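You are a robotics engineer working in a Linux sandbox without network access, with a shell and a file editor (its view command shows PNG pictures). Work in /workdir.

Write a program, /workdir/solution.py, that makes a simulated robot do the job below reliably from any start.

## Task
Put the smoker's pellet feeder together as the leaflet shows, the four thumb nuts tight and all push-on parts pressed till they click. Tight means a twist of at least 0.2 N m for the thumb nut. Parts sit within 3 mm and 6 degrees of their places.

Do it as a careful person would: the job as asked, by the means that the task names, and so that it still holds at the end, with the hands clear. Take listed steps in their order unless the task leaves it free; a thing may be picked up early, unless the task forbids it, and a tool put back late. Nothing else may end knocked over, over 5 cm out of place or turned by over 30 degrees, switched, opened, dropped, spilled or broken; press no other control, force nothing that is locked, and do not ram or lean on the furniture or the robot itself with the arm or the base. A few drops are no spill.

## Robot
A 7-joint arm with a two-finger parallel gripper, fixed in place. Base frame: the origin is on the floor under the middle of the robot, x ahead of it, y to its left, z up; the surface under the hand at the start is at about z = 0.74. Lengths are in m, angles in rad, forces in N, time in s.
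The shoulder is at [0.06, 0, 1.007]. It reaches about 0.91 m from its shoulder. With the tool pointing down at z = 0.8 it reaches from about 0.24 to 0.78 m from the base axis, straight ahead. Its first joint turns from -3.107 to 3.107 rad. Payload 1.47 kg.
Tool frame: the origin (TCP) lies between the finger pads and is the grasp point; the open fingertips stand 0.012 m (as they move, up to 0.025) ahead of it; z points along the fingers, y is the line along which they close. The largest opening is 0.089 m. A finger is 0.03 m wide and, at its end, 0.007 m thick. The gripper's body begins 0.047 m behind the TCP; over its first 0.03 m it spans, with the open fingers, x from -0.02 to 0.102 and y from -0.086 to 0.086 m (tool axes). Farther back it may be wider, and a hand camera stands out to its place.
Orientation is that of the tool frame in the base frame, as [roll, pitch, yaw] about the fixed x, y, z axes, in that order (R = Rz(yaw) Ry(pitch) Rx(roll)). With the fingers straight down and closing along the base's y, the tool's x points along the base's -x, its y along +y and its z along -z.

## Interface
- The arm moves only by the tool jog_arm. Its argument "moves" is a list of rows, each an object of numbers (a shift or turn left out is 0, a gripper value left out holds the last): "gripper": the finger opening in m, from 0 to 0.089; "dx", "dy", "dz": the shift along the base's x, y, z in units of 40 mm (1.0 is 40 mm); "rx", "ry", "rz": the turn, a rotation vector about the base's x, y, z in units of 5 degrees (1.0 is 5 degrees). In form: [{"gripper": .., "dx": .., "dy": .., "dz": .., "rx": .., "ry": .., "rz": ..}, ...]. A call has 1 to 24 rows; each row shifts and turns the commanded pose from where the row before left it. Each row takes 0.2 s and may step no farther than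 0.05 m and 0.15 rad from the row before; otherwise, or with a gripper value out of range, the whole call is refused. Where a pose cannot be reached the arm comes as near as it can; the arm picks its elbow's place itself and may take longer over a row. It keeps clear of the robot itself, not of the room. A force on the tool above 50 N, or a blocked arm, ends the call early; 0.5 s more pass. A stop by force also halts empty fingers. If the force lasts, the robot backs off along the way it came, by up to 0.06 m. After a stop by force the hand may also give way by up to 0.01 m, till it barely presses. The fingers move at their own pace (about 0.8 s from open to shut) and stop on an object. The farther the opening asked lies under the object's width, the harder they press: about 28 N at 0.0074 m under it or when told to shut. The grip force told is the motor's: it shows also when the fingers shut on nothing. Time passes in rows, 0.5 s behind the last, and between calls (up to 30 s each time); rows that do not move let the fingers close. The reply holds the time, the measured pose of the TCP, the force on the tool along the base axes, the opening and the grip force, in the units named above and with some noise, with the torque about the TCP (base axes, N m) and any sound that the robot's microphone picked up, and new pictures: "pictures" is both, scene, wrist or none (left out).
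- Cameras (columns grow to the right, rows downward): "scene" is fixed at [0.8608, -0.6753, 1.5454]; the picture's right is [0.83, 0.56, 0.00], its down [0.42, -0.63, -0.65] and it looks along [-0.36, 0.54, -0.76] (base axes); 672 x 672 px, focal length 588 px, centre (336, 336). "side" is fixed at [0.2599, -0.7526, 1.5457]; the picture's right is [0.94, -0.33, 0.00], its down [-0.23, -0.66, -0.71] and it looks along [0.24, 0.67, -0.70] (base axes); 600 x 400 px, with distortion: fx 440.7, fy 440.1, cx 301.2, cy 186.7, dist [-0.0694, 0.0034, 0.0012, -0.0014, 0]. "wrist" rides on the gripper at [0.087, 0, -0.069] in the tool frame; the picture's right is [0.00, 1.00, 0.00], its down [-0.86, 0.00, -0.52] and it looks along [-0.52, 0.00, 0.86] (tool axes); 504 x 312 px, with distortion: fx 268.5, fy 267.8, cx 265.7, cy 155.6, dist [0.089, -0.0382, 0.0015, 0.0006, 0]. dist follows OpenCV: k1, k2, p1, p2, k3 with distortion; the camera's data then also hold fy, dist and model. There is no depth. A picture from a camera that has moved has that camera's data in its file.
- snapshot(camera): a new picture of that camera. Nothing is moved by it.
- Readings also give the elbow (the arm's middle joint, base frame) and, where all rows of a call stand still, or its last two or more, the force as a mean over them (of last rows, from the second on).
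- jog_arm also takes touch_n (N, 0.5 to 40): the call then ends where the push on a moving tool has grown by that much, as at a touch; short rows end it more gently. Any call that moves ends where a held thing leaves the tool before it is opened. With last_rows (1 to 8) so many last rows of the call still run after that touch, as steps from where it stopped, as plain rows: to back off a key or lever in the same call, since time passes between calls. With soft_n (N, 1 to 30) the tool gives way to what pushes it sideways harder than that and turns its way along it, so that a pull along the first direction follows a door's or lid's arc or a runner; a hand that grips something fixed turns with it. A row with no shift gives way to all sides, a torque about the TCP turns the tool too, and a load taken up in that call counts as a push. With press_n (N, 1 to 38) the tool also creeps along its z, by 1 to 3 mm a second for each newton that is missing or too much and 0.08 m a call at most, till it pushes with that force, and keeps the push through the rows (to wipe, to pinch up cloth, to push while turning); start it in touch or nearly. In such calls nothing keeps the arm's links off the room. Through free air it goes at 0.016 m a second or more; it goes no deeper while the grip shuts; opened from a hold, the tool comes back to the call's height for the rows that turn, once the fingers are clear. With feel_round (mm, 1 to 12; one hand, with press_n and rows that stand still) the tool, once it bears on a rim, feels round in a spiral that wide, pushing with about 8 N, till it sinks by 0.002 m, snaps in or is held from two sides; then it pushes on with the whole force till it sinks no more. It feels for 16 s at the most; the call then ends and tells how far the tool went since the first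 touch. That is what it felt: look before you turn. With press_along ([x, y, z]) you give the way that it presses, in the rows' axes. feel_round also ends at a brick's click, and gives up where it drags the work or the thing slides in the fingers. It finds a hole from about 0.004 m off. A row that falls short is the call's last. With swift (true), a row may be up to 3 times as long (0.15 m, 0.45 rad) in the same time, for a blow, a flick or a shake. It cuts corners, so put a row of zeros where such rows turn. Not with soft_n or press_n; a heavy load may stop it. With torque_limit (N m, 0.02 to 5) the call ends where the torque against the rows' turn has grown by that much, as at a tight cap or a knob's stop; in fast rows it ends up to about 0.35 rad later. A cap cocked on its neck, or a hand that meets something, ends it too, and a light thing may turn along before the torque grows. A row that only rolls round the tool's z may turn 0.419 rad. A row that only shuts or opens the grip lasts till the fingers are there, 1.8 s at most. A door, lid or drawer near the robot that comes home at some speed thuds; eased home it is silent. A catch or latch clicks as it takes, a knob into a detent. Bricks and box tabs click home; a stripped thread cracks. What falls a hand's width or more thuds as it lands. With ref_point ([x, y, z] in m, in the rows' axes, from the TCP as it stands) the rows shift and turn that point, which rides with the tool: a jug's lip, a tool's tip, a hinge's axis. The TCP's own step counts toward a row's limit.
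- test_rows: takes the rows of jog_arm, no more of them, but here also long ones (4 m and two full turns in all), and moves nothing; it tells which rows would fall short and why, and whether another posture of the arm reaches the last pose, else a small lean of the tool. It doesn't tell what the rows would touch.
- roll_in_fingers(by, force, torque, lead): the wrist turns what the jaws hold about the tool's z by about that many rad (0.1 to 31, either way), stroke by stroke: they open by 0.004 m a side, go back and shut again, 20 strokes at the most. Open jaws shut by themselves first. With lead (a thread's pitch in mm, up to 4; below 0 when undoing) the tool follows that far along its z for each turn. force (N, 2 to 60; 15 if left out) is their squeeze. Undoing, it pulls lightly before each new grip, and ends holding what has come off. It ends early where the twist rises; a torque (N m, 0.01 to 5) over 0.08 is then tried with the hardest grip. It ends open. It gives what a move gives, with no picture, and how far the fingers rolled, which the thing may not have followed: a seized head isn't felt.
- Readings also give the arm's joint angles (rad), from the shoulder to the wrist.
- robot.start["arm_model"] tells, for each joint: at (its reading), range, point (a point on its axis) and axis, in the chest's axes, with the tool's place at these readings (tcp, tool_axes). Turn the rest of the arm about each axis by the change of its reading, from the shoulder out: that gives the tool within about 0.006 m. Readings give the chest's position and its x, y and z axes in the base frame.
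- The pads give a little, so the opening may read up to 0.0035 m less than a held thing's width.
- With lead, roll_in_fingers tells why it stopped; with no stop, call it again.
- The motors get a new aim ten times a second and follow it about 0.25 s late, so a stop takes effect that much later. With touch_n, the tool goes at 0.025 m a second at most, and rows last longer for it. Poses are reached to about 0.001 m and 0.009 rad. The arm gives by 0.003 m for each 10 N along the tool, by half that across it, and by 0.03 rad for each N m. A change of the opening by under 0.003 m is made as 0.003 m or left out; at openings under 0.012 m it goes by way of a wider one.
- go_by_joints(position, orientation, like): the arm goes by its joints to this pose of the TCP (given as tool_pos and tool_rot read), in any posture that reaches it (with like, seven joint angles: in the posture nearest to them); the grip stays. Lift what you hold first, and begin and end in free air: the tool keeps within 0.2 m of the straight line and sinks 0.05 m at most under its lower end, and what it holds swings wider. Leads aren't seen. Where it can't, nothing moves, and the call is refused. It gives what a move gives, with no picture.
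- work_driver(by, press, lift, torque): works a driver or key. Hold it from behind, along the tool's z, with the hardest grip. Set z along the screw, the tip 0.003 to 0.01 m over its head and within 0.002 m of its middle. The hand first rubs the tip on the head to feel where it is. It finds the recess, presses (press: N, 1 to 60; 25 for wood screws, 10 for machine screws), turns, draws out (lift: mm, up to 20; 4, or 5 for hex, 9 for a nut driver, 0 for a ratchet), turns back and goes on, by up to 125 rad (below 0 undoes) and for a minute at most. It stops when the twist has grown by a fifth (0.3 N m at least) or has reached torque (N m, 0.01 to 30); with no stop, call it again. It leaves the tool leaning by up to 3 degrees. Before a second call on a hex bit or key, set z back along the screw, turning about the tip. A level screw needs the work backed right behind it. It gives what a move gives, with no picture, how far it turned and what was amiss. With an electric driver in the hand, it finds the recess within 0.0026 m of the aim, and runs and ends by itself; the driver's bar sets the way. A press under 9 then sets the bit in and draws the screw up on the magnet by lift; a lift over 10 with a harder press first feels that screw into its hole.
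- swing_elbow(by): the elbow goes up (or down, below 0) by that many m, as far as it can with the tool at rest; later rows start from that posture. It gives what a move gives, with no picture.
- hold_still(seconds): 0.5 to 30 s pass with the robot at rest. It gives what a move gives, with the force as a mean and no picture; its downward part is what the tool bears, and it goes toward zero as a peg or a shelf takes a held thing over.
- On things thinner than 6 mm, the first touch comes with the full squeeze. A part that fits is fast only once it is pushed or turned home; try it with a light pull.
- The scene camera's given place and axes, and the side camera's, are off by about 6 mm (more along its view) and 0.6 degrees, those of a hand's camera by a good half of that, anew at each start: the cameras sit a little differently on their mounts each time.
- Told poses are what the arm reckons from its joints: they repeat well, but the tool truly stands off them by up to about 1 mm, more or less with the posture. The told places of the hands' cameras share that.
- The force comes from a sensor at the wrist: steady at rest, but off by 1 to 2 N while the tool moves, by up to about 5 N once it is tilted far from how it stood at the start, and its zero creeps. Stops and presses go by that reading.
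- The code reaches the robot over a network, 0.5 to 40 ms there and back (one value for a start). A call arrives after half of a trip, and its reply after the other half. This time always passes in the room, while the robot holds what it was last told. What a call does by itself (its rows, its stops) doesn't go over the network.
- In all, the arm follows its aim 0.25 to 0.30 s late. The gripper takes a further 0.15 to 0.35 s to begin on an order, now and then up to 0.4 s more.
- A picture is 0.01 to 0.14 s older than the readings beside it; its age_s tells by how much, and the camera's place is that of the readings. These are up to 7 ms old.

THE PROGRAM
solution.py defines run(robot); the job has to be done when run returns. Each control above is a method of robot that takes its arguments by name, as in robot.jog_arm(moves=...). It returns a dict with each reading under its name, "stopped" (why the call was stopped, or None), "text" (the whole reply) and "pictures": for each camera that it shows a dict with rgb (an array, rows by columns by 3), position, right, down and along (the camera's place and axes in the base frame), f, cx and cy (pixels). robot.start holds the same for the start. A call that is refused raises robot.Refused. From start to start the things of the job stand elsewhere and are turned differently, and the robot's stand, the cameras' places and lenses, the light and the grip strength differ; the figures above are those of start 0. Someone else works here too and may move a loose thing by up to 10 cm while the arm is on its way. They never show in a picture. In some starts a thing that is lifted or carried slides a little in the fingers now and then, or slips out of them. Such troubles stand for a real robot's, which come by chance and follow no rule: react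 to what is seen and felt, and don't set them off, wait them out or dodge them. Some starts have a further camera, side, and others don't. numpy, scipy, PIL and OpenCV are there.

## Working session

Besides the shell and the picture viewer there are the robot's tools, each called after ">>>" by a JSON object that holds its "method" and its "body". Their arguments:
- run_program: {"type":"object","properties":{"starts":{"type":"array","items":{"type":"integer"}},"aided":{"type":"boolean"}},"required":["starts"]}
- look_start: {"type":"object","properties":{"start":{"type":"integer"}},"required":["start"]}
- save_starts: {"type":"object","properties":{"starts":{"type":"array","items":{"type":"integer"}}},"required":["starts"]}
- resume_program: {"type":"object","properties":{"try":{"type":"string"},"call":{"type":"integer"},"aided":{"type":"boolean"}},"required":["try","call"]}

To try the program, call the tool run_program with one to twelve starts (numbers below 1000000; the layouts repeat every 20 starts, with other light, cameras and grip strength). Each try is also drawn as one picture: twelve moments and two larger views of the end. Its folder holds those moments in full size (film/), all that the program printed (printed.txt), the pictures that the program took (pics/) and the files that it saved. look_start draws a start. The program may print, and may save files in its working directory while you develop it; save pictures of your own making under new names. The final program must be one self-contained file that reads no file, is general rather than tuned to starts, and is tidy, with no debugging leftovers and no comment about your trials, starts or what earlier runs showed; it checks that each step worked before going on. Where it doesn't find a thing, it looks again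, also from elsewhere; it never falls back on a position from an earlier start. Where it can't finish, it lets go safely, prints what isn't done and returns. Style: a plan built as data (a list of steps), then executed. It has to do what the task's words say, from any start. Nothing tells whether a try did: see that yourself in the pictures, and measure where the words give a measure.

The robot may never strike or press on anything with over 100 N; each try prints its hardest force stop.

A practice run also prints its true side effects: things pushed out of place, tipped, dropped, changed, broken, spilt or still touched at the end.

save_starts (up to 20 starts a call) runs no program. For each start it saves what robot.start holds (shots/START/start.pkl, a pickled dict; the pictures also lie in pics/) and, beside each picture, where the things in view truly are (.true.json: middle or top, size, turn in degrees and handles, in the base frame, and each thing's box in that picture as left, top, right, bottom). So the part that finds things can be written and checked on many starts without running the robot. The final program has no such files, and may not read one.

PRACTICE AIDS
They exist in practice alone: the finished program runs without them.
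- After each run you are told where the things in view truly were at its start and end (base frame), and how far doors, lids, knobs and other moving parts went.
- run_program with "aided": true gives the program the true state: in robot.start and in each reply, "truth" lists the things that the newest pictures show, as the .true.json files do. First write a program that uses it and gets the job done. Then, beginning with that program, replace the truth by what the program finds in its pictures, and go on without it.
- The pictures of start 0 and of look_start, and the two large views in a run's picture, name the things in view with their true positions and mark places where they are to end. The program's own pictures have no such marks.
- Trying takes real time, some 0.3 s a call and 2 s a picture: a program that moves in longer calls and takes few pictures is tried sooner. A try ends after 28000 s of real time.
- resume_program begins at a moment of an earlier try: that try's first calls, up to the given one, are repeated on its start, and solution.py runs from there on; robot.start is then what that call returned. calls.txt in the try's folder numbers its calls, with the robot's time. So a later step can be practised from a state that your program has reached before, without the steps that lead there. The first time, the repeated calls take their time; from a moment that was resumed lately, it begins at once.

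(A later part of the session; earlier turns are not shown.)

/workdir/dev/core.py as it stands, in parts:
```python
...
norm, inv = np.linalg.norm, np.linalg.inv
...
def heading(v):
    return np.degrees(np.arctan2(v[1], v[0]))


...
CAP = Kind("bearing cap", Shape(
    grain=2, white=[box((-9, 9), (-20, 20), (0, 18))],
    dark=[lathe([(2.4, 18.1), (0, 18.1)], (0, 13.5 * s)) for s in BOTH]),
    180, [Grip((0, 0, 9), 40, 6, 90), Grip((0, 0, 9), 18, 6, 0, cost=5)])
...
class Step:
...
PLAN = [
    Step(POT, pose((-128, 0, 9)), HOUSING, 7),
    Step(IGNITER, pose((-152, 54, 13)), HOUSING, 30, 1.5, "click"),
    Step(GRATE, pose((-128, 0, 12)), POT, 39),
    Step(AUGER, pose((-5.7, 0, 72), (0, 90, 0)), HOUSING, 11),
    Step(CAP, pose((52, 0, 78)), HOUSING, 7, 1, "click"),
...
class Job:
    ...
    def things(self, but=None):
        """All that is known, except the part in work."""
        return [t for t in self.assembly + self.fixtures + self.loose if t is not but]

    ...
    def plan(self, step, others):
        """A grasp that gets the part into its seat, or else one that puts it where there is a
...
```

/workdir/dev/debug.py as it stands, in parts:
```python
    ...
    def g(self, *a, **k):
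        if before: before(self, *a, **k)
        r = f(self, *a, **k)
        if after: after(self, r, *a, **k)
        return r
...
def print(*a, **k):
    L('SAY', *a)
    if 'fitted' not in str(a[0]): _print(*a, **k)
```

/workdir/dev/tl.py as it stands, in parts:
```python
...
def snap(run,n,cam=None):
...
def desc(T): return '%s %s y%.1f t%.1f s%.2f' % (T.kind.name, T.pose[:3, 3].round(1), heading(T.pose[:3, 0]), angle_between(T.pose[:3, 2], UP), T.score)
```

```bash
cd /workdir; cat src/a_geometry.py src/b_parts.py
```

```text
"""Assembles the smoker's pellet feeder in the order of its leaflet.

Everything is found in pictures of the wrist camera, by matching models of the parts to edges
and colours. Lengths are in mm and angles in degrees; a pose is a 4x4 matrix.
"""
import itertools
from dataclasses import dataclass, field

import cv2
import numpy as np
from numpy.lib.stride_tricks import sliding_window_view
from scipy.spatial import ConvexHull
from scipy.spatial.transform import Rotation

norm, inv = np.linalg.norm, np.linalg.inv
UP = np.array([0.0, 0.0, 1.0])


# ---------------------------------------------------------------- poses

def pose(at=(0, 0, 0), turn=(0, 0, 0)):
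    """The pose with this origin and this rotation vector."""
    T = np.eye(4)
    T[:3, :3] = Rotation.from_rotvec(turn, degrees=True).as_matrix()
    T[:3, 3] = at
    return T


def spin(angle):
    return pose(turn=(0, 0, angle))


def apply(T, points):
    return np.asarray(points) @ T[:3, :3].T + T[:3, 3]


def shifted(T, by):
    T = T.copy()
    T[:3, 3] += by
    return T


def turned(T, turn, about):
    return pose(about, turn) @ shifted(T, -np.asarray(about))


def turn_between(A, B):
    return Rotation.from_matrix(B[:3, :3] @ A[:3, :3].T).as_rotvec(degrees=True)


def angle_between(a, b):
    return np.degrees(np.arctan2(norm(np.cross(a, b)), a @ b))


def lean_of(T):
    return angle_between(T[:3, 2], UP)


def heading(v):
    return np.degrees(np.arctan2(v[1], v[0]))


def unit(v):
    return v / (norm(v, axis=-1, keepdims=True) + 1e-12)


# ---------------------------------------------------------------- shapes
# A solid is a stack of rings of points: an array of rings by points by 3.

def lathe(profile, at=(0, 0)):
    sides = int(np.clip(2 * round(max(r for r, _ in profile) * 0.6), 12, 32))
    a = (np.arange(sides) + 0.5) * 2 * np.pi / sides
    return np.array([np.c_[at[0] + r * np.cos(a), at[1] + r * np.sin(a), np.full(sides, z)]
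                     for r, z in profile])


def rod(radius, z, at=(0, 0)):
    return lathe([(0, z[0]), (radius, z[0]), (radius, z[1]), (0, z[1])], at)


def tube(inner, outer, z, at=(0, 0)):
    return lathe([(inner, z[0]), (outer, z[0]), (outer, z[1]), (inner, z[1]), (inner, z[0])], at)


def box(x, y, z):
    rim = np.array([(x[0], y[0]), (x[1], y[0]), (x[1], y[1]), (x[0], y[1])], float)
    middle = np.tile(rim.mean(0), (4, 1))
    return np.array([np.c_[ring, np.full(4, h)]
                     for ring, h in ((middle, z[0]), (rim, z[0]), (rim, z[1]), (middle, z[1]))])


def bar(section, x):
    """A section in y and z, drawn out along x."""
    return np.array([np.c_[np.full(len(section), end), np.array(section, float)] for end in x])


def spokes(solid, count, first=0):
    return [apply(spin(first + 360 * k / count), solid) for k in range(count)]


class Shape:
    """A mesh of coloured solids, with its edges and with points strewn over its skin."""

    def __init__(self, grain=3.0, **solids):
        points, quads, paints = [], [], []
        for paint, group in solids.items():
            for solid in group:
                rings, sides = solid.shape[:2]
                i = np.arange(rings * sides).reshape(rings, sides) + sum(map(len, points))
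                j = np.roll(i, -1, axis=1)
                points.append(solid.reshape(-1, 3))
                quads.append(np.stack([i[:-1], j[:-1], j[1:], i[1:]], -1).reshape(-1, 4))
                paints += [list(PAINTS).index(paint)] * len(quads[-1])
        self.points, self.quads = np.vstack(points), np.vstack(quads)
        corners = self.points[self.quads]
        normals = np.cross(corners[:, 2] - corners[:, 0], corners[:, 3] - corners[:, 1])
        self.normals = unit(normals)
        triangles = np.vstack([corners[:, [0, 1, 2]], corners[:, [0, 2, 3]]])
        areas = norm(np.cross(*(triangles[:, 1:] - triangles[:, :1]).swapaxes(0, 1)), axis=1) / 2
        self.triangles = triangles[areas > 1e-3]
        self.find_edges()

        chance = np.random.default_rng(0)
        pick = chance.choice(len(areas), int(areas.sum() / grain ** 2), p=areas / areas.sum())
        self.skin = np.einsum("ij,ijk->ik", chance.dirichlet((1, 1, 1), len(pick)), triangles[pick])
        self.skin_paints = np.tile(paints, 2)[pick]
        self.skin_normals = self.normals[pick % len(self.quads)]
        along = np.vstack([np.linspace(a, b, 2 + int(norm(b - a) / grain))
                           for a, b in self.points[self.edges[self.sharp]]])
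        cloud = np.vstack([along, self.skin])
        self.cloud = cloud[np.unique(np.round(cloud / grain), axis=0, return_index=True)[1]]
        self.middle = self.skin.mean(0)
        self.radius = norm(self.points - self.middle, axis=1).max()

    def find_edges(self):
        faces = {}
        for face, quad in enumerate(self.quads):
            for a, b in zip(quad, np.roll(quad, -1)):
                if norm(self.points[a] - self.points[b]) > 1e-3:
                    faces.setdefault((min(a, b), max(a, b)), []).append(face)
        self.edges = np.array(list(faces))
        self.sides = left, right = np.array([(f[0], f[-1]) for f in faces.values()]).T
        self.sharp = (left == right) | ((self.normals[left] * self.normals[right]).sum(1) < 0.8)



    def rests(self, period):
        """The poses in which it is likely to come to rest on a level, one of each sort."""
        planes = ConvexHull(self.points - self.middle).equations
        feet = planes[:, :3] * -planes[:, 3:]
        planes = planes[(feet @ planes[:, :3].T + planes[:, 3] < 0.05).all(1)]
        rests, downs = [], []
        for *down, depth in planes[np.argsort(-planes[:, 3])]:
            if depth > planes[:, 3].max() - 16 and all(other @ down < 0.92 for other in downs):
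                T = pose(turn=Rotation.align_vectors([-UP], [down])[0].as_rotvec(degrees=True))
                rests.append(shifted(T, -apply(T, self.points)[:, 2].min() * UP))
                downs += [apply(spin(turn), down) for turn in range(0, 360, period or 15)]
        return rests
# ---------------------------------------------------------------- the parts

# Mean and spread of a paint's brightness, redness and yellowness, as logarithms of their
# ratios to those of the table.
PAINTS = {
    "wood": ((0.0, 0.0, 0.0), (0.3, 0.04, 0.06)),
    "dark": ((-0.55, -0.12, -0.23), (0.3, 0.04, 0.06)),
    "iron": ((-0.75, -0.03, -0.1), (0.25, 0.04, 0.06)),
    "steel": ((0.0, -0.12, -0.2), (0.4, 0.05, 0.07)),
    "white": ((0.25, -0.1, -0.17), (0.3, 0.04, 0.06)),
    "red": ((-0.55, 0.45, -0.15), (0.35, 0.15, 0.08)),
    "orange": ((-0.25, 0.33, 0.2), (0.35, 0.1, 0.14)),
    "brass": ((-0.2, 0.08, 0.47), (0.4, 0.08, 0.2)),
    "green": ((-0.5, -0.3, 0.05), (0.35, 0.12, 0.06)),
    "blue": ((-0.55, -0.2, -0.3), (0.35, 0.08, 0.08)),
}
BOTH = (-1, 1)


@dataclass
class Grip:
    """Where the pads take a part."""
    at: tuple               # a point between the pads
    width: float
    depth: float            # how far the fingertips reach past that point
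    across: float = None    # direction of the width about the part's z; None where it is round
    cost: float = 0.0


@dataclass(eq=False)
class Kind:
    name: str
    shape: Shape
    period: float = 360     # it looks alike after this turn about its z; 0 if it is round
    grips: tuple = ()
    stand: np.ndarray = field(default_factory=pose)     # its pose over the table as laid out


HOUSING = Kind("housing", Shape(
    grain=5,
    dark=[box((-169.7, 169.7), (-71.7, 71.7), (0, 9.2)),
          tube(30.5, 34, (9.2, 16.2), (-128, 0)),
          box((43, 61), (-5.6, 5.6), (9.2, 67)),
          *[box((43, 61), (5.6 * s, 20 * s), (9.2, 78)) for s in BOTH],
          *[box((-90, -80), (6 * s, 9 * s), (60, 76.5)) for s in BOTH]],
    steel=[tube(5.2, 11, (9.2, 43), (-152, 54)),
           bar([(-20.5, 66), (-19.5, 59), (-13, 50), (-4, 47), (4, 47), (13, 50), (19.5, 59),
                (20.5, 66), (0, 55)], (-95, 43)),
           *[box((-78, 43), (19 * s, 47 * s), (67.5, 68)) for s in BOTH],
           *[rod(2.9, (68, 83.5), (-58, 36 * s)) for s in BOTH],
           *[rod(2.9, (9.2, 25.3), (128, 58 * s)) for s in BOTH],
           *[rod(1.9, (78, 85), (52, 13.5 * s)) for s in BOTH]],
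    white=[box((-60, 40), (-68, -51.7), (9.2, 9.4))]))
LEAFLET = Kind("leaflet", Shape(grain=10, white=[
    bar([(0, 4), (150, 264)], (-210, 210)), bar([(0, 3), (205, 3)], (-210, 210))]))
BOARD = Kind("board", Shape(grain=6, wood=[
    box((-60, 60), (-95, 95), (0, 12)), tube(5.5, 11, (12, 30), (0, 60))]))
CRADLE = Kind("cradle", Shape(grain=5, wood=[
    box((-90, 90), (-24, 24), (0, 8)),
    *[box((x - 4, x + 4), (6 * s, 16 * s), (8, 31)) for x in (-78, 65) for s in BOTH]]))

POT = Kind("fire pot", Shape(
    steel=[lathe([(0, 0), (30, 0), (30, 42), (27.8, 42), (27.8, 3), (0, 3)])]),
    0, [Grip((0, 0, 31), 60, 9)])
IGNITER = Kind("igniter", Shape(
    grain=2, white=[rod(8, (30, 53.5))], steel=[rod(5, (0, 30))]),
    0, [Grip((0, 0, 45), 16, 9)], pose((0, 0, 12)))
GRATE = Kind("burn grate", Shape(
    iron=[tube(20.6, 26, (0, 8)), rod(6, (0, 57)), *spokes(box((6, 20.6), (-2, 2), (0, 8)), 8)]),
    45, [Grip((0, 0, 50), 12, 9), Grip((0, 0, 35), 12, 9, cost=10)])
AUGER = Kind("auger", Shape(steel=[
    rod(5, (-83, 83)), rod(9.1, (43.1, 46.3)),
    *[apply(pose((0, 0, 21.6 * k - 56.6), (-12.5, 7.3, 0)), rod(16.1, (-1, 1))) for k in range(5)]]),
    360, [Grip((0, 0, -2.5), 32, 3)], pose((0, 0, 29), (0, 90, 0)))
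CAP = Kind("bearing cap", Shape(
    grain=2, white=[box((-9, 9), (-20, 20), (0, 18))],
    dark=[lathe([(2.4, 18.1), (0, 18.1)], (0, 13.5 * s)) for s in BOTH]),
    180, [Grip((0, 0, 9), 40, 6, 90), Grip((0, 0, 9), 18, 6, 0, cost=5)])
COVER = Kind("trough cover", Shape(grain=4, red=[
    bar([(-47, 0), (-47, 2), (-22.3, 2), (-22.3, 26.5), (22.3, 26.5), (22.3, 2), (47, 2), (47, 0),
         (20.3, 0), (20.3, 24.5), (-20.3, 24.5), (-20.3, 0)], (-58, 58)),
    tube(16.3, 20, (26.5, 37.5), (32, 0)),
    *[lathe([(3.8, 2.1), (0, 2.1)], (-40, 36 * s)) for s in BOTH]]),
    360, [Grip((0, 0, 17), 44.6, 9, 90),
          *[Grip((32, 0, 35), 40, 7.5, a, cost=15 + abs(a) / 3) for a in (0, -15, 15)]])
NUT = Kind("thumb nut", Shape(
    grain=2, brass=[lathe([(0, 0), (7, 0), (7, 27), (13, 27), (13, 37.3), (0, 37.3)])]),
    0, [Grip((0, 0, 33), 26, 5)], pose((0, 0, 12)))
MOTOR = Kind("gear motor", Shape(
    grain=4, blue=[box((-24, 24), (-21, 21), (3.5, 78))],
    steel=[box((-25, 25), (-70, 70), (0, 3.5)),
           lathe([(21, 78), (21, 104), (28, 104), (28, 108), (25, 108), (25, 110), (0, 110)]),
           rod(2.9, (110, 125.5)), apply(pose((0, 0, 63), (0, -90, 0)), rod(5, (24, 46.3)))],
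    dark=[lathe([(3.6, 3.6), (0, 3.6)], (0, 58 * s)) for s in BOTH]),
    360, [Grip((0, 0, 106), 56, 10), Grip((0, 0, 62), 42, 10, 90, cost=30)])
CLIP = Kind("coupling clip", Shape(grain=2, orange=[
    bar([(-11, 0), (-11, 13), (-7.2, 20), (7.2, 20), (11, 13), (11, 0), (5.7, 0), (5.7, 13.3),
         (-5.7, 13.3), (-5.7, 0)], (-16, 16))]),
    180, [Grip((0, 0, 9), 22, 6, 90), Grip((0, 0, 10), 32, 6, 0, cost=20)])
FAN = Kind("cooling fan", Shape(grain=2, white=[
    rod(7, (0, 19.5)), *spokes(bar([(-3.8, 2.1), (3.8, 7.1)], (6, 22.6)), 6)]),
    60, [Grip((0, 0, 15), 14, 5), *[Grip((0, 0, 4.6), 45, 4, a, cost=30) for a in (0, 60, 120)]])
COWL = Kind("fan cowl", Shape(green=[
    tube(25.2, 28, (0, 32)), *spokes(box((0, 25.2), (-1.5, 1.5), (29, 32)), 6)]),
    60, [Grip((0, 0, 18), 56, 11)])
THROAT = Kind("feed throat", Shape(steel=[
    lathe([(12.8, 0), (15, 0), (15, 8), (19.2, 8), (29, 36), (29, 52), (27.1, 52), (27.1, 36),
           (23, 36), (12.8, 8), (12.8, 0)])]),
    0, [Grip((0, 0, 44), 58, 9)])
GUARD = Kind("finger guard", Shape(grain=2, brass=[
    tube(21.9, 25.6, (0, 4.7)), rod(6.5, (0, 33)),
    *spokes(box((6, 22), (-1.5, 1.5), (0.7, 4)), 6)]),
    60, [Grip((0, 0, 26), 13, 6), Grip((0, 0, 2.4), 51, 4, cost=30)])


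@dataclass(eq=False)
class Thing:
    kind: Kind
    pose: np.ndarray
    score: float = 0.0
    place: np.ndarray = None    # once it is fitted: where it belongs, in the housing's frame

    @property
    def shape(self):
        return self.kind.shape

    @property
    def middle(self):
        return apply(self.pose, self.shape.middle)

    @property
    def foot(self):
        return apply(self.pose, self.shape.points)[:, 2].min()

    @property
    def top(self):
        return apply(self.pose, self.shape.points)[:, 2].max()

    @property
    def plumb(self):
        """Whether it has the side up that it has when laid out."""
        return angle_between(self.pose[2, :3], self.kind.stand[2, :3]) < 4

    def at(self, T):
        return Thing(self.kind, T)


# ---------------------------------------------------------------- the hand

def fingertip(opening):
    """How far the fingertips stand ahead of the TCP; they swing on links."""
    return np.sqrt(55 ** 2 - (opening / 2 - 9) ** 2) - 30


def hand_boxes(opening):
    """Boxes round the hand in the tool frame: their low corners and their high corners."""
    half, tip = opening / 2, fingertip(opening)
    finger = [((-15, 15), (half, half + 8), (tip - 18, tip)),
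              ((-15, 15), (half, half + 16), (tip - 42, tip - 18)),
              ((-17, 17), (half - 2, half + 34), (-47, tip - 42))]
    boxes = finger + [(x, (-y[1], -y[0]), z) for x, y, z in finger] + [
        ((-20, 28), (-half - 45, half + 45), (-77, -47)),
        ((-38, 38), (-60, 60), (-140, -77)),
        ((28, 105), (-17, 17), (-120, -48)),
        ((-62, -30), (-25, 25), (-155, -95)),
        ((-46, 46), (-46, 46), (-250, -140))]
    return np.array(boxes, float).transpose(2, 0, 1)
```

```bash
cd /workdir; cat src/c_vision.py src/d_search.py
```

```text
# ---------------------------------------------------------------- vision

DIRECTIONS = 8          # edge directions that are told apart
UNSEEN = 0.3            # what a point scores where the picture doesn't show it
# How far a pose may be off along and about x, y and z:
SLIDE = np.array([20, 20, 0, 0, 0, 20.0])       # of a thing that stands on a known level
FREE = np.array([20, 20, 4, 5, 5, 20.0])        # of one that has fallen


class Camera:
    """The wrist camera: its lens, its pose in the tool frame, and how it sees the table."""

    def __init__(self, picture, tool):
        self.focal = np.array([picture["f"], picture.get("fy", picture["f"])])
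        self.centre = np.array([picture["cx"], picture["cy"]])
        self.dist = np.array(picture.get("dist", [0] * 5), float)
        axes = np.array([picture["right"], picture["down"], picture["along"]]).T
        told = pose(np.array(picture["position"]) * 1000,
                    Rotation.from_matrix(axes).as_rotvec(degrees=True))
        self.mount = inv(tool) @ told
        self.table_tone = np.zeros(3)


class View:
    """One picture, with the pose and the opening of the hand that took it."""

    def __init__(self, camera, rgb, tool, opening):
        self.camera, self.tool, self.opening = camera, tool, opening
        self.rgb = rgb.astype(np.float32)
        self.size = np.array(rgb.shape[1::-1])
        soft = np.log(cv2.GaussianBlur(self.rgb, (0, 0), 0.7) + 15)
        self.tone = np.dstack([soft.mean(2), soft[..., 0] - soft[..., 1],
                               soft[..., 1] - soft[..., 2]])
        gx, gy = (cv2.Sobel(soft, cv2.CV_32F, *d) / 8 for d in ((1, 0), (0, 1)))
        self.grain = np.dstack([(gx * gx - gy * gy).sum(2), (2 * gx * gy).sum(2)])
        self.maps = None
        self.carried = []       # what the hand holds; it hides things as the fingers do

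    @property
    def pose(self):
        return self.tool @ self.camera.mount

    def project(self, points):
        q = apply(inv(self.pose), points)
        x, y = (q[..., i] / np.maximum(q[..., 2], 1.0) for i in (0, 1))
        r2 = np.minimum(x * x + y * y, 2.0)
        k1, k2, p1, p2, k3 = self.camera.dist
        g = 1 + r2 * (k1 + r2 * (k2 + r2 * k3))
        bent = np.stack([x * g + 2 * p1 * x * y + p2 * (r2 + 2 * x * x),
                         y * g + 2 * p2 * x * y + p1 * (r2 + 2 * y * y)], -1)
        return bent * self.camera.focal + self.camera.centre

    def on_level(self, pixels, z):
        """The points at height z that these pixels show."""
        flat = (np.asarray(pixels, float) - self.camera.centre) / self.camera.focal
        rays = cv2.undistortPoints(flat.reshape(-1, 1, 2), np.eye(3), self.camera.dist)
        rays = np.c_[rays[:, 0], np.ones(len(rays))] @ self.pose[:3, :3].T
        eye = self.pose[:3, 3]
        points = eye + rays * ((z - eye[2]) / np.minimum(rays[:, 2:], -0.05))
        return points.reshape(flat.shape[:-1] + (3,))

    def frames(self, points, border=4):
        pixels = self.project(points)
        return ((pixels > border) & (pixels < self.size - 1 - border)).all(-1)

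    def size_of(self, length, at):
        return length * self.camera.focal[0] / norm(at - self.pose[:3, 3])

    def merit(self, point):
        """1 for a point in the middle of the picture, less toward its border."""
        return 1 - 0.6 * (np.abs(2 * self.project(point) / self.size - 1) ** 2).max()

    def behind_fingers(self, points):
        low, high = (corner[:6] for corner in hand_boxes(self.opening))
        eye = self.camera.mount[:3, 3]
        rays = (apply(inv(self.tool), points) - eye)[:, None] + 1e-9
        a, b = (low - 1.5 - eye) / rays, (high + 1.5 - eye) / rays
        enters, leaves = np.minimum(a, b).max(2), np.maximum(a, b).min(2)
        return ((enters < leaves) & (enters < 1) & (leaves > 0)).any(1)

    def shows(self, points, things):
        """Which points are in the picture, hidden neither by the fingers nor by these things."""
        shown = self.frames(points) & ~self.behind_fingers(points)
        eye = self.pose[:3, 3]
        for thing in (*things, *self.carried):
            rays = points - eye
            past = norm(np.cross(unit(rays), thing.middle - eye), axis=1)
            near = np.flatnonzero(shown & (past < thing.shape.radius))
            if len(near):
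                corners = apply(thing.pose, thing.shape.triangles) - eye
                shown[near] = ~pierces(rays[near], corners)
        return shown

    def outline(self, thing, others=(), step=2.0):
        """Points on the thing's visible edges, their pixels and the edges' normals there."""
        shape = thing.shape
        eye = apply(inv(thing.pose), self.pose[:3, 3])
        facing = (shape.normals * (shape.points[shape.quads[:, 0]] - eye)).sum(1) < 0
        drawn = shape.sharp | (facing[shape.sides[0]] != facing[shape.sides[1]])
        a, b = apply(thing.pose, shape.points[shape.edges[drawn].T])
        lengths = np.minimum(norm(self.project(b) - self.project(a), axis=1), 600) / step
        ends = np.cumsum(lengths)
        marks = np.arange(0.5, ends[-1])
        k = np.searchsorted(ends, marks)
        along = b[k] - a[k]
        points = a[k] + along * ((ends[k] - marks) / lengths[k])[:, None]
        shown = self.shows(points, [thing, *others])
        points, along = points[shown], along[shown]
        pixels = self.project(points)
        tangents = unit(self.project(points + 1e-3 * along) - pixels)
        return points, pixels, tangents[:, ::-1] * (-1, 1)

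    def edge_offsets(self, pixels, normals, reach):
        """How far along each normal the picture has an edge, and how clear that edge is."""
        s = np.arange(-reach - 1, reach + 1.01, 0.5)
        profile = 0
        for aside in (-1, 0, 1):
            origin = pixels + aside * normals[:, ::-1] * (1, -1)
            grid = (origin[:, None] + normals[:, None] * s[:, None]).astype(np.float32)
            profile += cv2.remap(self.rgb, grid, None, cv2.INTER_CUBIC,
                                 borderMode=cv2.BORDER_REPLICATE) / 3
        slope = norm(profile[:, 2:] - profile[:, :-2], axis=2)
        before, here, after, s = slope[:, :-2], slope[:, 1:-1], slope[:, 2:], s[2:-2]
        merit = ((here >= after) & (here > before)) * np.minimum(here, 25)
        best = np.arange(len(pixels)), (merit * np.exp(-0.5 * (s / reach / 0.6) ** 2)).argmax(1)
        a, b, c = before[best], here[best], after[best]
        offsets = s[best[1]] + 0.25 * np.clip((a - c) / (a - 2 * b + c - 1e-9), -1, 1)
        return offsets, np.clip((merit[best] - 4) / 16, 0, 1)

    def evidence(self):
        """Maps from 0 to 1: one of edges for each direction, then one for each paint."""
        if self.maps is None:
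            maps = []
            for angle in np.arange(DIRECTIONS) * 2 * np.pi / DIRECTIONS:
                power = np.maximum(self.grain @ np.float32([np.cos(angle), np.sin(angle)]), 0)
                maps.append(power / (power + 0.06 ** 2))
            tone = self.tone - self.camera.table_tone
            likes = [np.exp(-0.5 * (((tone - mean) / spread) ** 2).sum(2) / 2)
                     for mean, spread in PAINTS.values()]
            maps += [like / (like + likes[0] + 0.1) for like in likes]
            self.maps = np.float32(maps)
            glare = (self.rgb[..., :2] > 240).all(2) & (self.rgb[..., 2] > 215)
            for paint in ("brass", "steel"):
                self.maps[DIRECTIONS + list(PAINTS).index(paint), glare] = 0.7
            self.maps[:, self.finger_mask()] = UNSEEN
        return self.maps

    def finger_mask(self):
        mask = np.zeros(self.size[::-1], np.uint8)
        for ends in hand_boxes(self.opening).transpose(1, 2, 0)[:6]:
            corners = self.project(apply(self.tool, list(itertools.product(*ends))))
            cv2.fillConvexPoly(mask, cv2.convexHull(np.int32(corners)), 1)
        return mask > 0

    def template(self, thing, others=()):
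        """What the picture should show of a thing: rows of map, row and column, for its
        edges and for its paint."""
        _, pixels, normals = self.outline(thing, others)
        directions = np.round(np.arctan2(normals[:, 1], normals[:, 0]) / np.pi * DIRECTIONS)
        shape, eye = thing.shape, apply(inv(thing.pose), self.pose[:3, 3])
        # Faces that look up count most, since the sides are tinted by the table and in shade.
        weights = np.abs((shape.skin_normals * unit(shape.skin - eye)).sum(1)) * (
            0.4 + 0.6 * np.abs(shape.skin_normals @ thing.pose[2, :3]))
        picks = np.flatnonzero(weights > np.arange(len(weights)) * 0.618 % 1)[:400]
        picks = picks[self.shows(apply(thing.pose, shape.skin[picks]), [thing, *others])]
        spots = self.project(apply(thing.pose, shape.skin[picks]))
        return [np.c_[maps, np.round(at[:, ::-1])].astype(int) for maps, at in (
            (directions % DIRECTIONS, pixels), (shape.skin_paints[picks] + DIRECTIONS, spots))]


def pierces(rays, corners):
    """Which rays from the origin pass through one of these triangles short of their ends."""
    walls = np.cross(corners, np.roll(corners, -1, axis=1))
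    volume = (walls[:, 0] * corners[:, 2]).sum(1)
    walls = np.float32(walls * np.sign(volume)[:, None, None])
    a, b, c = (np.float32(rays) @ walls[:, i].T for i in range(3))
    short = np.float32(1 - 0.6 / norm(rays, axis=1, keepdims=True))
    return ((a > 0) & (b > 0) & (c > 0) & ((a + b + c) * short > np.abs(volume))).any(1)


def fit(things, views, spread, others=(), reaches=(4, 3, 2, 1.5), axes=np.eye(3), calibrate=False):
    """The motion that lays the edges of these things, as one body, on those in the views.

    spread tells how far the body may be off along and about the axes. With calibrate, the
    camera's mount is corrected as well.
    """
    spread = np.r_[spread, np.array([5, 5, 5, 0.5, 0.5, 0.5]) * calibrate]
    pivot, motion, total = things[0].middle, np.eye(4), np.zeros(12)
    for reach in reaches:
        body = [thing.at(motion @ thing.pose) for thing in things]
        rows = []
        for view, thing in itertools.product(views, body):
            blockers = [other for other in (*body, *others) if other is not thing]
            points, pixels, normals = view.outline(thing, blockers)
            if len(points):
                pull = np.transpose([((view.project(points + 0.01 * e) - pixels) * normals).sum(1)
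                                     for e in np.eye(3)]) / 0.01
                lever = np.radians(np.cross(points - pivot, pull))
                swing = np.radians(np.cross(points - view.pose[:3, 3], pull))
                rows.append(np.column_stack([
                    pull @ axes, lever @ axes, -pull @ view.pose[:3, :3],
                    -swing @ view.pose[:3, :3], *view.edge_offsets(pixels, normals, reach)]))
        if not rows:
            break
        rows = np.vstack(rows)
        J, offsets, clear, step = rows[:, :12] * spread, rows[:, 12], rows[:, 13], np.zeros(12)
        for scale in (1, 0.5, 0.25, 0.25, 0.25):
            weights = clear / (1 + ((offsets - J @ step) / (reach * scale)) ** 2)
            step = np.linalg.solve(J.T @ (J * weights[:, None]) + np.eye(12),
                                   J.T @ (weights * offsets) - total)
        total += step
        step *= spread
        motion = shifted(turned(motion, axes @ step[3:6], pivot), axes @ step[:3])
        pivot = pivot + axes @ step[:3]
        if calibrate:
            views[0].camera.mount = views[0].camera.mount @ pose(step[6:9], step[9:])
    return motion


def likeness(thing, views, others=()):
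    """How well the views show the thing's edges, and its paint, where it is taken to be."""
    edges, paint = [np.full(20, UNSEEN)], [np.full(10, UNSEEN)]
    for view in views:
        for values, rows in zip((edges, paint), view.template(thing, others)):
            values.append(view.evidence()[tuple(rows.T)])
    return np.array([np.concatenate(edges).mean(), np.concatenate(paint).mean()])


def slide(thing, view, reach, others=()):
    """The thing shifted over the table to where its template suits the view best."""
    maps = np.pad(view.evidence(), [(0, 0), (reach, reach), (reach, reach)],
                  constant_values=UNSEEN)
    windows = sliding_window_view(maps, (2 * reach + 1,) * 2, axis=(1, 2))
    match = 1
    for rows in view.template(thing, others):
        rows = rows[::len(rows) // 200 + 1]
        match = match * (windows[tuple(rows.T)].sum(0) + 10 * UNSEEN) / (len(rows) + 10)
    by = np.array(np.unravel_index(match.argmax(), match.shape))[::-1] - reach
    middle = thing.middle
    by = view.on_level(view.project(middle) + by, middle[2]) - middle
    return Thing(thing.kind, shifted(thing.pose, by), float(np.sqrt(match.max())))


# ---------------------------------------------------------------- searching

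CELL = 8        # of the grid in which footprints are compared
GREYS = {list(PAINTS).index(paint) for paint in ("dark", "iron", "steel", "white", "blue")}


def in_work_zone(place):
    return place[0] > 220 and abs(place[1]) < 620 and norm(place[:2]) < 1000


def footprint(thing):
    return set(map(tuple, np.round(apply(thing.pose, thing.shape.cloud)[:, :2] / CELL)))


def overlap(a, b):
    """Whether two things would take up the same place on the table."""
    cells = footprint(a), footprint(b)
    return len(cells[0] & cells[1]) > 0.3 * min(map(len, cells))


def cloud_of(things):
    return np.vstack([np.zeros((0, 3))] + [apply(t.pose, t.shape.cloud) for t in things])


def seeds(sample, views, known, most):
    """Places where the views show a patch of the sample's paint and size that no known thing
    accounts for, each with the view that shows it best."""
    paints = set(sample.shape.skin_paints)
    akin = paints | GREYS if paints & GREYS else paints
    girth = np.sqrt(len(footprint(sample)) * CELL ** 2 / np.pi)
    found = []
    for view in views:
        clue = view.evidence()[np.array(list(paints)) + DIRECTIONS].max(0) ** 2
        clue[view.finger_mask()] = 0
        for thing in known:
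            if akin & set(thing.shape.skin_paints):
                outline = cv2.convexHull(np.int32(view.project(cloud_of([thing]))))
                cv2.fillConvexPoly(clue, outline, 0)
                cv2.polylines(clue, [outline], True, 0, 15 if thing.kind is LEAFLET else 3)
        size = view.size_of(girth, view.on_level(view.size / 2, sample.middle[2]))
        inner, outer = (cv2.GaussianBlur(clue, (0, 0), k * size, borderType=cv2.BORDER_CONSTANT)
                        for k in (0.35, 1))
        clue = inner - 1.3 * outer
        for row, column in np.argwhere((clue == cv2.dilate(clue, np.ones((9, 9)))) & (clue > 0.02)):
            place = view.on_level((column, row), sample.middle[2])
            if in_work_zone(place):
                found.append((-clue[row, column] * view.merit(place), place, view))
    kept = []
    for _, place, view in sorted(found, key=lambda seed: seed[0]):
        if all(norm(place - other) > 0.7 * sample.shape.radius for other, _ in kept):
            kept.append((place, view))
    return kept[:most]


def match_near(thing, view, views, known, reach):
    """The thing, turned any way and shifted by up to reach, as it suits the views best."""
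    def turn_and_slide(start, turns, pixels):
        tries = [slide(start.at(turned(start.pose, turn * UP, start.middle)), view,
                       int(pixels + 3), known) for turn in turns]
        return max(tries, key=lambda t: t.score)

    period = thing.kind.period if abs(thing.pose[2, 2]) > 0.998 else 360
    step, pixels = np.clip(900 / thing.shape.radius, 10, 15), view.size_of(reach, thing.middle)
    rough = [turn_and_slide(thing, np.arange(0, max(period, 1), step), pixels)]
    if period == 360:
        rough.append(turn_and_slide(rough[0], [180], pixels / 2))
    found = []
    for thing in rough:
        for finer in (2, 4):
            thing = turn_and_slide(thing, (0, -step / finer, step / finer), pixels / finer ** 2)
        found.append(polish(thing, views, known))
    return best_of(found)


def match_loosely(thing, view, views, known, reach):
    """As match_near, but the thing may also lean and stand higher if that suits much better."""
    level = match_near(thing, view, views, known, reach)
    free = polish(level, views, known, FREE, (6, 4, 3, 2, 1.5))
    return free if free.score > level.score + 0.05 else level


def polish(thing, views, others, spread=SLIDE, reaches=(4, 3, 2, 1.5)):
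    """The thing fitted to the views that show it, with its score."""
    skin = apply(thing.pose, thing.shape.skin[:100])
    views = [view for view in views if view.frames(skin).mean() > 0.1]
    thing = thing.at(fit([thing], views, spread, others, reaches) @ thing.pose)
    edges, paint = likeness(thing, views, others)
    thing.score = edges ** 0.65 * paint ** 0.35
    return thing


def best_of(things):
    return max(things, key=lambda thing: thing.score, default=None)


def hunt(sample, views, known, most):
    """Where things that stand like the sample seem to be, the likeliest first."""
    found = []
    for place, view in seeds(sample, views, known, most):
        thing = sample.at(shifted(sample.pose, place - sample.middle))
        for _ in range(3):      # a template holds only near the place that it was drawn for
            place = thing.middle
            thing = match_near(thing, view, views, known, 0.6 * sample.shape.radius)
            if norm(thing.middle - place) < 30:
                break
        if in_work_zone(thing.pose[:3, 3]):
            found.append(thing)
    kept, others = [], [thing for thing in known if thing.kind not in (BOARD, CRADLE)]
    for thing in sorted(found, key=lambda t: -t.score):
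        if not any(overlap(thing, other) for other in kept + others):
            kept.append(thing)
    return kept


def hunt_fallen(kind, views, known, table):
    """Where a part seems to be that may lie on any side, on the table or on other things."""
    cloud, found = cloud_of(known), []
    rests = [Thing(kind, shifted(T, table * UP)) for T in kind.shape.rests(kind.period)]
    for place, view in seeds(rests[0], views, known, 3):
        pixel = view.project(place)
        for rest in rests:
            for rise in range(140, -1, -4):
                place = view.on_level(pixel, rest.middle[2] + rise)
                ground = cloud[norm(cloud[:, :2] - place[:2], axis=1) < 4, 2].max(initial=table)
                if ground >= table + rise:
                    break
            place = view.on_level(pixel, rest.middle[2] + min(ground - table, rise + 4))
            found.append(match_loosely(rest.at(shifted(rest.pose, place - rest.middle)), view,
                                       views, known, 0.6 * kind.shape.radius))
    return [thing for thing in found
            if not any(other.kind is LEAFLET and overlap(thing, other) for other in known)]


def nearest_alike(thing, near):
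    """Of the poses in which the thing looks the same, the one turned least from this one."""
    period = thing.kind.period or 0.25
    twist = heading((inv(thing.pose) @ near)[:3, 0])
    return thing.pose @ spin(period * round(twist / period))
```

```bash
cd /workdir; cat dev/debug.py dev/tl.py; cat dev/sm dev/lg dev/r; ls dev runs | head -120
```

```text
# ================================================================ development log
import pickle as _pk, time as _tm, os as _os
np.set_printoptions(suppress=True, precision=2, linewidth=200)
_log = open("log.txt", "w"); _n = [0, 0]; _job = [None]
def L(*a): _print(*a, file=_log, flush=True)
_print = print
def _wrap(cls, name, after=None, before=None):
    f = getattr(cls, name)
    def g(self, *a, **k):
        if before: before(self, *a, **k)
        r = f(self, *a, **k)
        if after: after(self, r, *a, **k)
        return r
    setattr(cls, name, g)
_SKIP = ('t','tool_pos','tool_rot','ft_force','wrist_torque','gripper_width','grip_force','joint angles','elbow','chest position','chest axes','pictures','truth','text','stopped','mean force',"joints allow a turn about the tool's z of",'arm_model')
def _read(s, r, rep):
    _n[1] += 1
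    L('   #%d' % (_n[1] - 1), rep['t'], s.pose[:3, 3].round(1), 'y%.1f l%.1f' % (yaw_and_lean(s.pose)[0], angle_between(s.pose[:3, 2], -UP)), 'F', rep['ft_force'], 'Mz', s.twist, 'w%.1f' % s.opening, 'g%.0f' % rep['grip_force'], 'j%.1f,%.1f,%.1f' % tuple(rep['joint angles'][:3]),
      (s.stopped or '').replace('stopped in row ', 'S').replace(': the force on the tool changed by as much as', ' touch')[:70], {k: v for k, v in rep.items() if k not in _SKIP and not k.startswith('stopped in')} or '')
_wrap(Arm, 'read', _read)
for _m in ('feel', 'feel_round', 'open', 'shut', 'unwind'):
    _wrap(Arm, _m, before=lambda s, *a, _m=_m, **k: L('  ', _m, *[x for x in a if np.size(x) < 4]))
def _turn(s, r, by): _n[1] += 1; L('   can_turn', by, r)
_wrap(Arm, 'can_turn', _turn)
_truth = [None]
def _picture(s):
    rep = s.robot.snapshot(camera="wrist"); _truth[0] = rep.get('truth')
    if rep.get('heard'): L('   heard in snapshot', rep['heard'])
    return rep["pictures"]["wrist"]["rgb"]
Arm.picture = _picture
def _st(T): return (T.kind.name, T.pose, T.score, T.place)
def _look(s, v):
    _n[0] += 1; _n[1] += 1
    tr = s.part and _truth[0] and [t for t in _truth[0] if t['name'] == s.part.kind.name]
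    at = s.part and (s.held() if s.arm.holding and s.grasp else s.part).middle
    tr = tr and min(tr, key=lambda t: norm(np.array(t['centre']) * 1e3 - at))
    L('  look', _n[0], 'call', _n[1] - 1, *(['truth', np.array(tr['centre']) * 1e3, tr['yaw']] if tr else []))
    _pk.dump(dict(rgb=v.rgb.astype(np.uint8), tool=v.tool, opening=v.opening, camera=vars(s.camera), table=s.table, t=s.arm.reply['t'], truth=_truth[0],
                  assembly=[_st(t) for t in s.assembly], fixtures=[_st(t) for t in s.fixtures], loose=[_st(t) for t in s.loose],
                  part=s.part and _st(s.part), grasp=s.grasp and vars(s.grasp), holding=s.arm.holding), open('v%03d.pkl' % _n[0], 'wb'))
_wrap(Job, 'look', _look)
def _d(T): return '%s %s y%.1f t%.1f s%.2f' % (T.kind.name, T.pose[:3, 3].round(1), heading(T.pose[:3, 0]), lean_of(T.pose), T.score)
_wrap(Job, 'find_everything', lambda s, r: [L('found', _d(t)) for t in s.things()])
_wrap(Job, 'do', before=lambda s, step: L('STEP', step.kind.name, 'cpu %.0f' % _tm.process_time(), 't', s.arm.reply['t']))
_wrap(Job, 'search', lambda s, r, *a: L(' SEARCH ->', _d(s.part)), lambda s, *a: (L(' search'), s.arm.robot.snapshot(camera='scene'), _n.__setitem__(1, _n[1] + 1)))
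_wrap(Job, 'approach', lambda s, r, *a: L(' approach', _d(s.part), 'cost %.1f' % r[0].cost, r[0].to_seat))
_wrap(Job, 'take', lambda s, r, *a: L(' took', _d(s.part), 'hold', s.grasp.hold[:3, 3]))
_h = [None]
def _slide(s, r):
    c = s.grasp.hold @ inv(_h[0]); m = apply(_h[0], s.part.shape.middle)
    if norm(c - np.eye(4)) > 1e-6: L(' SLIDE', apply(c, m) - m, turn_between(np.eye(4), c))
_wrap(Job, 'look_holding', _slide, lambda s: _h.__setitem__(0, s.grasp.hold))
_wrap(Job, 'look_at_seat', lambda s, r, *a: L(' seat', r[:3, 3], 'housing', s.assembly[0].pose[:3, 3], '%.2f' % heading(s.assembly[0].pose[:3, 0])))
_wrap(Job, 'gap', lambda s, r, seat: L(' gap %.1f' % r, 'off', (s.held().pose[:2, 3] - seat[:2, 3])))
_wrap(Job, 'free_swing', lambda s, r, *a: L(' swing', np.array(r)))
_wrap(Job, 'twist_on', lambda s, r, *a: L(' TWIST %.2f' % r))
_wrap(Job, 'put_down', before=lambda s, g: L(' PUT DOWN', g[:3, 3], lean_of(g)))
_wrap(Job, 'confirm', lambda s, r, *a: L(' confirmed', _d(s.part)))
_wrap(Job, 'seen_in', lambda s, r, *a: L(' seen', _d(r)))
_wrap(Job, 'make_room', before=lambda s, *a: L(' MAKE ROOM'))
_init = Trouble.__init__
def _tinit(s, *a): L('TROUBLE', *a); _print('trouble at call', _n[1], *a); _init(s, *a)
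Trouble.__init__ = _tinit
def print(*a, **k):
    L('SAY', *a)
    if 'fitted' not in str(a[0]): _print(*a, **k)
from core import *
import pickle,glob,time
np.set_printoptions(suppress=True,linewidth=200,precision=2)
def toolof(st):
    return pose(np.array(st['tool_pos'])*1e3,Rotation.from_euler('xyz',st['tool_rot']).as_rotvec(degrees=True))
def loadviews(files,cam=None):
    V=[];tr=[]
    for f in files:
        p,st,t=pickle.load(open(f,'rb'))
        if cam is None: cam=Camera(p,toolof(st))
        V.append(View(cam,p['rgb'],toolof(st),st['gripper_width']*1e3)); tr+=t or []
    return V,tr
def draw(view,things,s=2,crop=None,gain=1.3,others=(),hand=False):
    im=cv2.resize(view.rgb[...,::-1].copy(),None,fx=s,fy=s,interpolation=cv2.INTER_CUBIC); im=(255*np.clip(im/255*gain,0,1)**0.75).astype(np.uint8)
    for t in things:
        for u in view.outline(t,[o for o in (*things,*others) if o is not t])[1]:
            cv2.circle(im,tuple(np.round(((u+.5)*s-.5)*16).astype(int).tolist()),9,(0,255,0),-1,cv2.LINE_AA,4)
    if hand:
        m=cv2.resize(view.finger_mask().astype(np.uint8),None,fx=s,fy=s,interpolation=0); cv2.drawContours(im,cv2.findContours(m,cv2.RETR_LIST,1)[0],-1,(255,0,255),1)
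    if crop is not None: im=im[int(crop[1]*s):int(crop[3]*s),int(crop[0]*s):int(crop[2]*s)]
    return im
def zoom(view,things,R=None,px=300,**k):
    t=things[0]; R=R or int(min(150,t.shape.radius*1.2*268/norm(t.middle-view.pose[:3,3])+4))
    u=np.clip(view.project(t.middle),(R,R),(504-R,312-R)).astype(int)
    return cv2.resize(draw(view,things,px/(2*R),(u[0]-R,u[1]-R,u[0]+R,u[1]+R),**k),(px,px))
def grid(ims,cols,out='/tmp/a.png'):
    ims=list(ims)
    while len(ims)%cols: ims.append(np.zeros_like(ims[0]))
    cv2.imwrite(out,np.vstack([np.hstack(ims[i:i+cols]) for i in range(0,len(ims),cols)]))
def yawof(T): return np.degrees(np.arctan2(T[1,0],T[0,0]))
KINDS=[POT,IGNITER,GRATE,AUGER,CAP,COVER,NUT,MOTOR,CLIP,FAN,COWL,THROAT,GUARD]
def truthings(tr,z=740):
    out=[]
    for t in tr:
        k=[k for k in KINDS if k.name==t['name']]
        if not k: continue
        T=pose((t['centre'][0]*1e3,t['centre'][1]*1e3,z),(0,0,t['yaw']))
        if k[0] is MOTOR: T=T@pose((10,0,0))
        T=T@k[0].stand
        if all(o.kind is not k[0] or norm(o.pose[:3,3]-T[:3,3])>5 for o in out): out.append(Thing(k[0],T))
    return out
def calibrated(s):
    V,tr=loadviews([f'../runs/014_start{s}/{k}.pkl' for k in 's0 s1 s2 s3 s4 s5 b0 b1 b2 b3 b4'.split()])
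    h=Thing(HOUSING,pose((570,0,740),(0,0,-90)))
    h.pose=fit([h],V[5:],[20,20,2,0,0,20],reaches=(12,9,6,4,3,2,1.5),calibrate=True)@h.pose
    V[0].camera.table_tone=np.median(np.vstack([v.tone[::4,::4].reshape(-1,3) for v in V[:6]]),0)
    return V,h,truthings(tr,h.pose[2,3])
def cached(s):
    mount,tone,hp,T=pickle.load(open('cal12.pkl','rb'))[s]
    V,tr=loadviews([f'../runs/014_start{s}/{k}.pkl' for k in 's0 s1 s2 s3 s4 s5 b0 b1 b2 b3 b4'.split()])
    V[0].camera.mount=mount; V[0].camera.table_tone=tone
    return V,Thing(HOUSING,hp),truthings(tr,hp[2,3])
ALL={k.name:k for k in KINDS+[HOUSING,LEAFLET,BOARD,CRADLE]}
class Snap: pass
def snap(run,n,cam=None):
    d=pickle.load(open(f'/workdir/runs/{run}/v{n:03d}.pkl','rb')); s=Snap()
    if cam is None: cam=Camera.__new__(Camera); vars(cam).update(d['camera'])
    s.cam=cam; s.view=View(cam,d['rgb'],d['tool'],d['opening']); s.d=d
    mk=lambda t: Thing(ALL[t[0]],*t[1:])
    s.assembly,s.fixtures,s.loose=([mk(t) for t in d[k]] for k in ('assembly','fixtures','loose'))
    s.things=s.assembly+s.fixtures+s.loose; s.table=d['table']
    s.part=d['part'] and mk(d['part'])
    s.held=s.part.at(d['tool']@d['grasp']['hold']) if d['holding'] and s.part and d['grasp'] else None
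    return s
def snaps(run,ns):
    last=snap(run,ns[-1]); return [snap(run,n,last.cam) for n in ns]
def desc(T): return '%s %s y%.1f t%.1f s%.2f' % (T.kind.name, T.pose[:3, 3].round(1), heading(T.pose[:3, 0]), angle_between(T.pose[:3, 2], UP), T.score)
#!/bin/bash
# sm RUNPREFIX : one summary line per start
for d in /workdir/runs/$1_start*; do python3 - $d <<'P'
import sys,re
d=sys.argv[1]; L=open(d+'/log.txt').read().split('\n'); out=[]; step=''; g=[]
for i,l in enumerate(L):
    if l.startswith('STEP'): step=l.split(' cpu')[0].split()[-1]
    m=re.search(r' g(\d+) ',l)
    if m and int(m.group(1))>5: g.append(int(m.group(1)))
    if l.startswith(' TWIST'): out.append('T'+l.split()[1][1:])
    if l.startswith(' SLIDE'): out.append('\n    %s L%d%s'%(step,i+1,re.sub(' +',' ',l)))
    if l.startswith('TROUBLE'): out.append('\n    %s L%d %s'%(step,i+1,l[8:]))
    if 'feel_round' in l: out.append('FR:%s L%d'%(step,i+1))
    m=re.search(r"'heard': (.*?)[,}]",l)
    if m: out.append(step+':'+re.sub(r"[\[\]'\"]",'',m.group(1)).split()[-1]+('(top)' if re.search(r' w0\.| w-0',l) else ''))
print(d.split('_')[-1],'g',sorted(g)[len(g)//2] if g else 0,' '.join(out))
P
done
#!/bin/bash
# lg RUN from to : compact log lines between two line patterns / numbers
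sed -n "$2,$3p" /workdir/runs/$1/log.txt | sed 's/stopped in row/S/; s/: the force on the tool changed by as much.*//; s/  */ /g; s/\[ /[/g; s/, /,/g' | grep -v '^ like' | cut -c1-${W:-150}
#!/bin/bash
export OMP_NUM_THREADS=1 OPENBLAS_NUM_THREADS=1 PYTHONPATH=/workdir/dev:$PYTHONPATH
cd /workdir/dev; timeout ${T:-550} python3 "$@"
dev:
base0.pkl
build.sh
bundle.py
cal12.pkl
cal14.pkl
cam.py
cam0.pkl
core.py
debug.py
fitbase.py
fitparts.py
geo.py
inhand.pkl
leaf.py
lg
lib0.py
lib1.py
mont.py
paints.py
r
show.sh
sm
solution_020.py
t1.py
t10.py
t11.py
t2.py
t3.py
t4.py
t5.py
t6.py
t7.py
t8.py
t9.py
t9b.py
tl.py
tones.pkl

runs:
002_start0
003_start0
004_start0
005_start0
006_start0
007_start0
008_start0
009_start0
010_start0
011_start0
012_start0
013_start0
014_start0
014_start1
014_start10
014_start11
014_start2
014_start3
014_start4
014_start5
014_start6
014_start7
014_start8
014_start9
015_start0
015_start1
015_start2
015_start3
016_start0
016_start1
016_start2
016_start3
017_start2
018_start2
019_start10
019_start11
019_start4
019_start5
019_start6
019_start7
019_start8
019_start9
020_start12
020_start13
020_start14
020_start15
020_start16
020_start17
020_start18
020_start19
020_start24
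020_start26
020_start27
020_start28
```

```bash
cd /workdir; grep -n "TROUBLE\|SEARCH\|STEP\|SAY" runs/020_start26/log.txt | head -40; ls runs/020_start26/*.pkl | wc -l; cat dev/t4.py
```

```text
53:STEP fire pot cpu 113 t 77.3
94:SAY fire pot: fitted
95:STEP igniter cpu 116 t 140.6
136:SAY igniter: fitted
137:STEP burn grate cpu 118 t 178.0
178:SAY burn grate: fitted
179:STEP auger cpu 122 t 213.1
219:SAY auger: fitted
220:STEP bearing cap cpu 128 t 245.2
228:TROUBLE it isn't where it was
235: SEARCH -> bearing cap [ 694.5 -200.5  740.4] y121.3 t0.0 s0.76
236:TROUBLE the hand can't get at it
243: SEARCH -> bearing cap [ 694.5 -200.2  740.4] y121.4 t0.0 s0.80
244:TROUBLE the hand can't get at it
267: SEARCH -> bearing cap [ 694.5 -199.8  740.4] y121.0 t0.0 s0.77
268:TROUBLE the hand can't get at it
275: SEARCH -> bearing cap [ 694.5 -200.3  740.4] y121.6 t0.0 s0.80
276:TROUBLE the hand can't get at it
283: SEARCH -> bearing cap [ 694.7 -200.5  740.4] y121.6 t0.0 s0.81
284:TROUBLE the hand can't get at it
307: SEARCH -> bearing cap [ 694.3 -199.9  740.4] y120.8 t0.0 s0.75
308:TROUBLE the hand can't get at it
315: SEARCH -> bearing cap [ 694.6 -200.4  740.4] y121.2 t0.0 s0.81
316:TROUBLE the hand can't get at it
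323: SEARCH -> bearing cap [ 694.7 -200.3  740.4] y121.2 t0.0 s0.81
324:TROUBLE the hand can't get at it
346: SEARCH -> bearing cap [575.5 -43.3 819.4] y5.5 t0.0 s0.52
359:TROUBLE it doesn't stay in its place
360:SAY bearing cap: it doesn't stay in its place
361:SAY not done: bearing cap, trough cover, thumb nut, thumb nut, gear motor, thumb nut, thumb nut, coupling clip, cooling fan, fan cowl, feed throat, finger guard
86
from tl import *
import sys
for s in map(int,sys.argv[1:]):
    V,h,T=cached(s); lv=pose((0,0,740))
    L=hunt(Thing(LEAFLET,lv),V[:6],[h],1)[:1]; asm=[h]; out=[]
    for st in PLAN:
        t=[t for t in T if t.kind is st.kind][0]; T.remove(t); t0=time.time()
        g=plan_grasp(t,[h.pose@st.seat@spin(k) for k in range(0,360,st.kind.period or 15)],asm+L+T,740)
        if g:
            a=t.pose@inv(g.hold); b=g.goal@inv(g.hold)
            out.append('%s %.0f/%.0f>%.0f c%.0f w%.0f %.1fs'%(st.kind.name.split()[-1],yaw_and_lean(a)[0],yaw_and_lean(a)[1][1],yaw_and_lean(b)[0],g.cost,g.width,time.time()-t0))
        else: out.append(st.kind.name+' NONE')
        asm.append(Thing(st.kind,h.pose@st.seat))
    print(s,' | '.join(out))
```

```bash
cd /workdir/dev; cat > t12.py <<'E'
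from tl import *
import sys
def fakejob(s):
    j=Job.__new__(Job); j.assembly,j.fixtures,j.loose,j.table,j.part=s.assembly,s.fixtures,s.loose,s.table,s.part; return j
if __name__=='__main__':
    import re
    s=snap('020_start26',60); j=fakejob(s); print(desc(j.part))
    step=[p for p in PLAN if p.kind is CAP][0]
    t0=time.time(); print(j.plan(step,j.things()),time.time()-t0)
    part=j.part
    for other in sorted(j.loose,key=lambda t:norm(t.middle-part.middle))[:3]:
        t0=time.time(); g=j.plan(step,j.things(but=other)); print(desc(other),g and (g.cost,g.to_seat),time.time()-t0)
        if g:
            j.loose=[part]+[t for t in j.loose if t is not other]; j.part=other
            t0=time.time(); g=j.plan(Step(other.kind),j.things()); print('  aside',g and (g.cost,g.goal[:3,3],heading(g.goal[:3,0])),time.time()-t0); break
E
./r t12.py
```

```text
bearing cap [ 694.7 -200.5  740.4] y121.6 t0.0 s0.81
None 1.0883259773254395
gear motor [ 674.6 -252.   740.4] y-91.8 t0.0 s0.78 (np.float64(8.734506812272699), True) 0.03514742851257324
  aside (np.float64(3.3712643422757154), array([ 267.65, -297.26,  740.4 ]), np.float64(-120.00000000000001)) 0.2450876235961914
```

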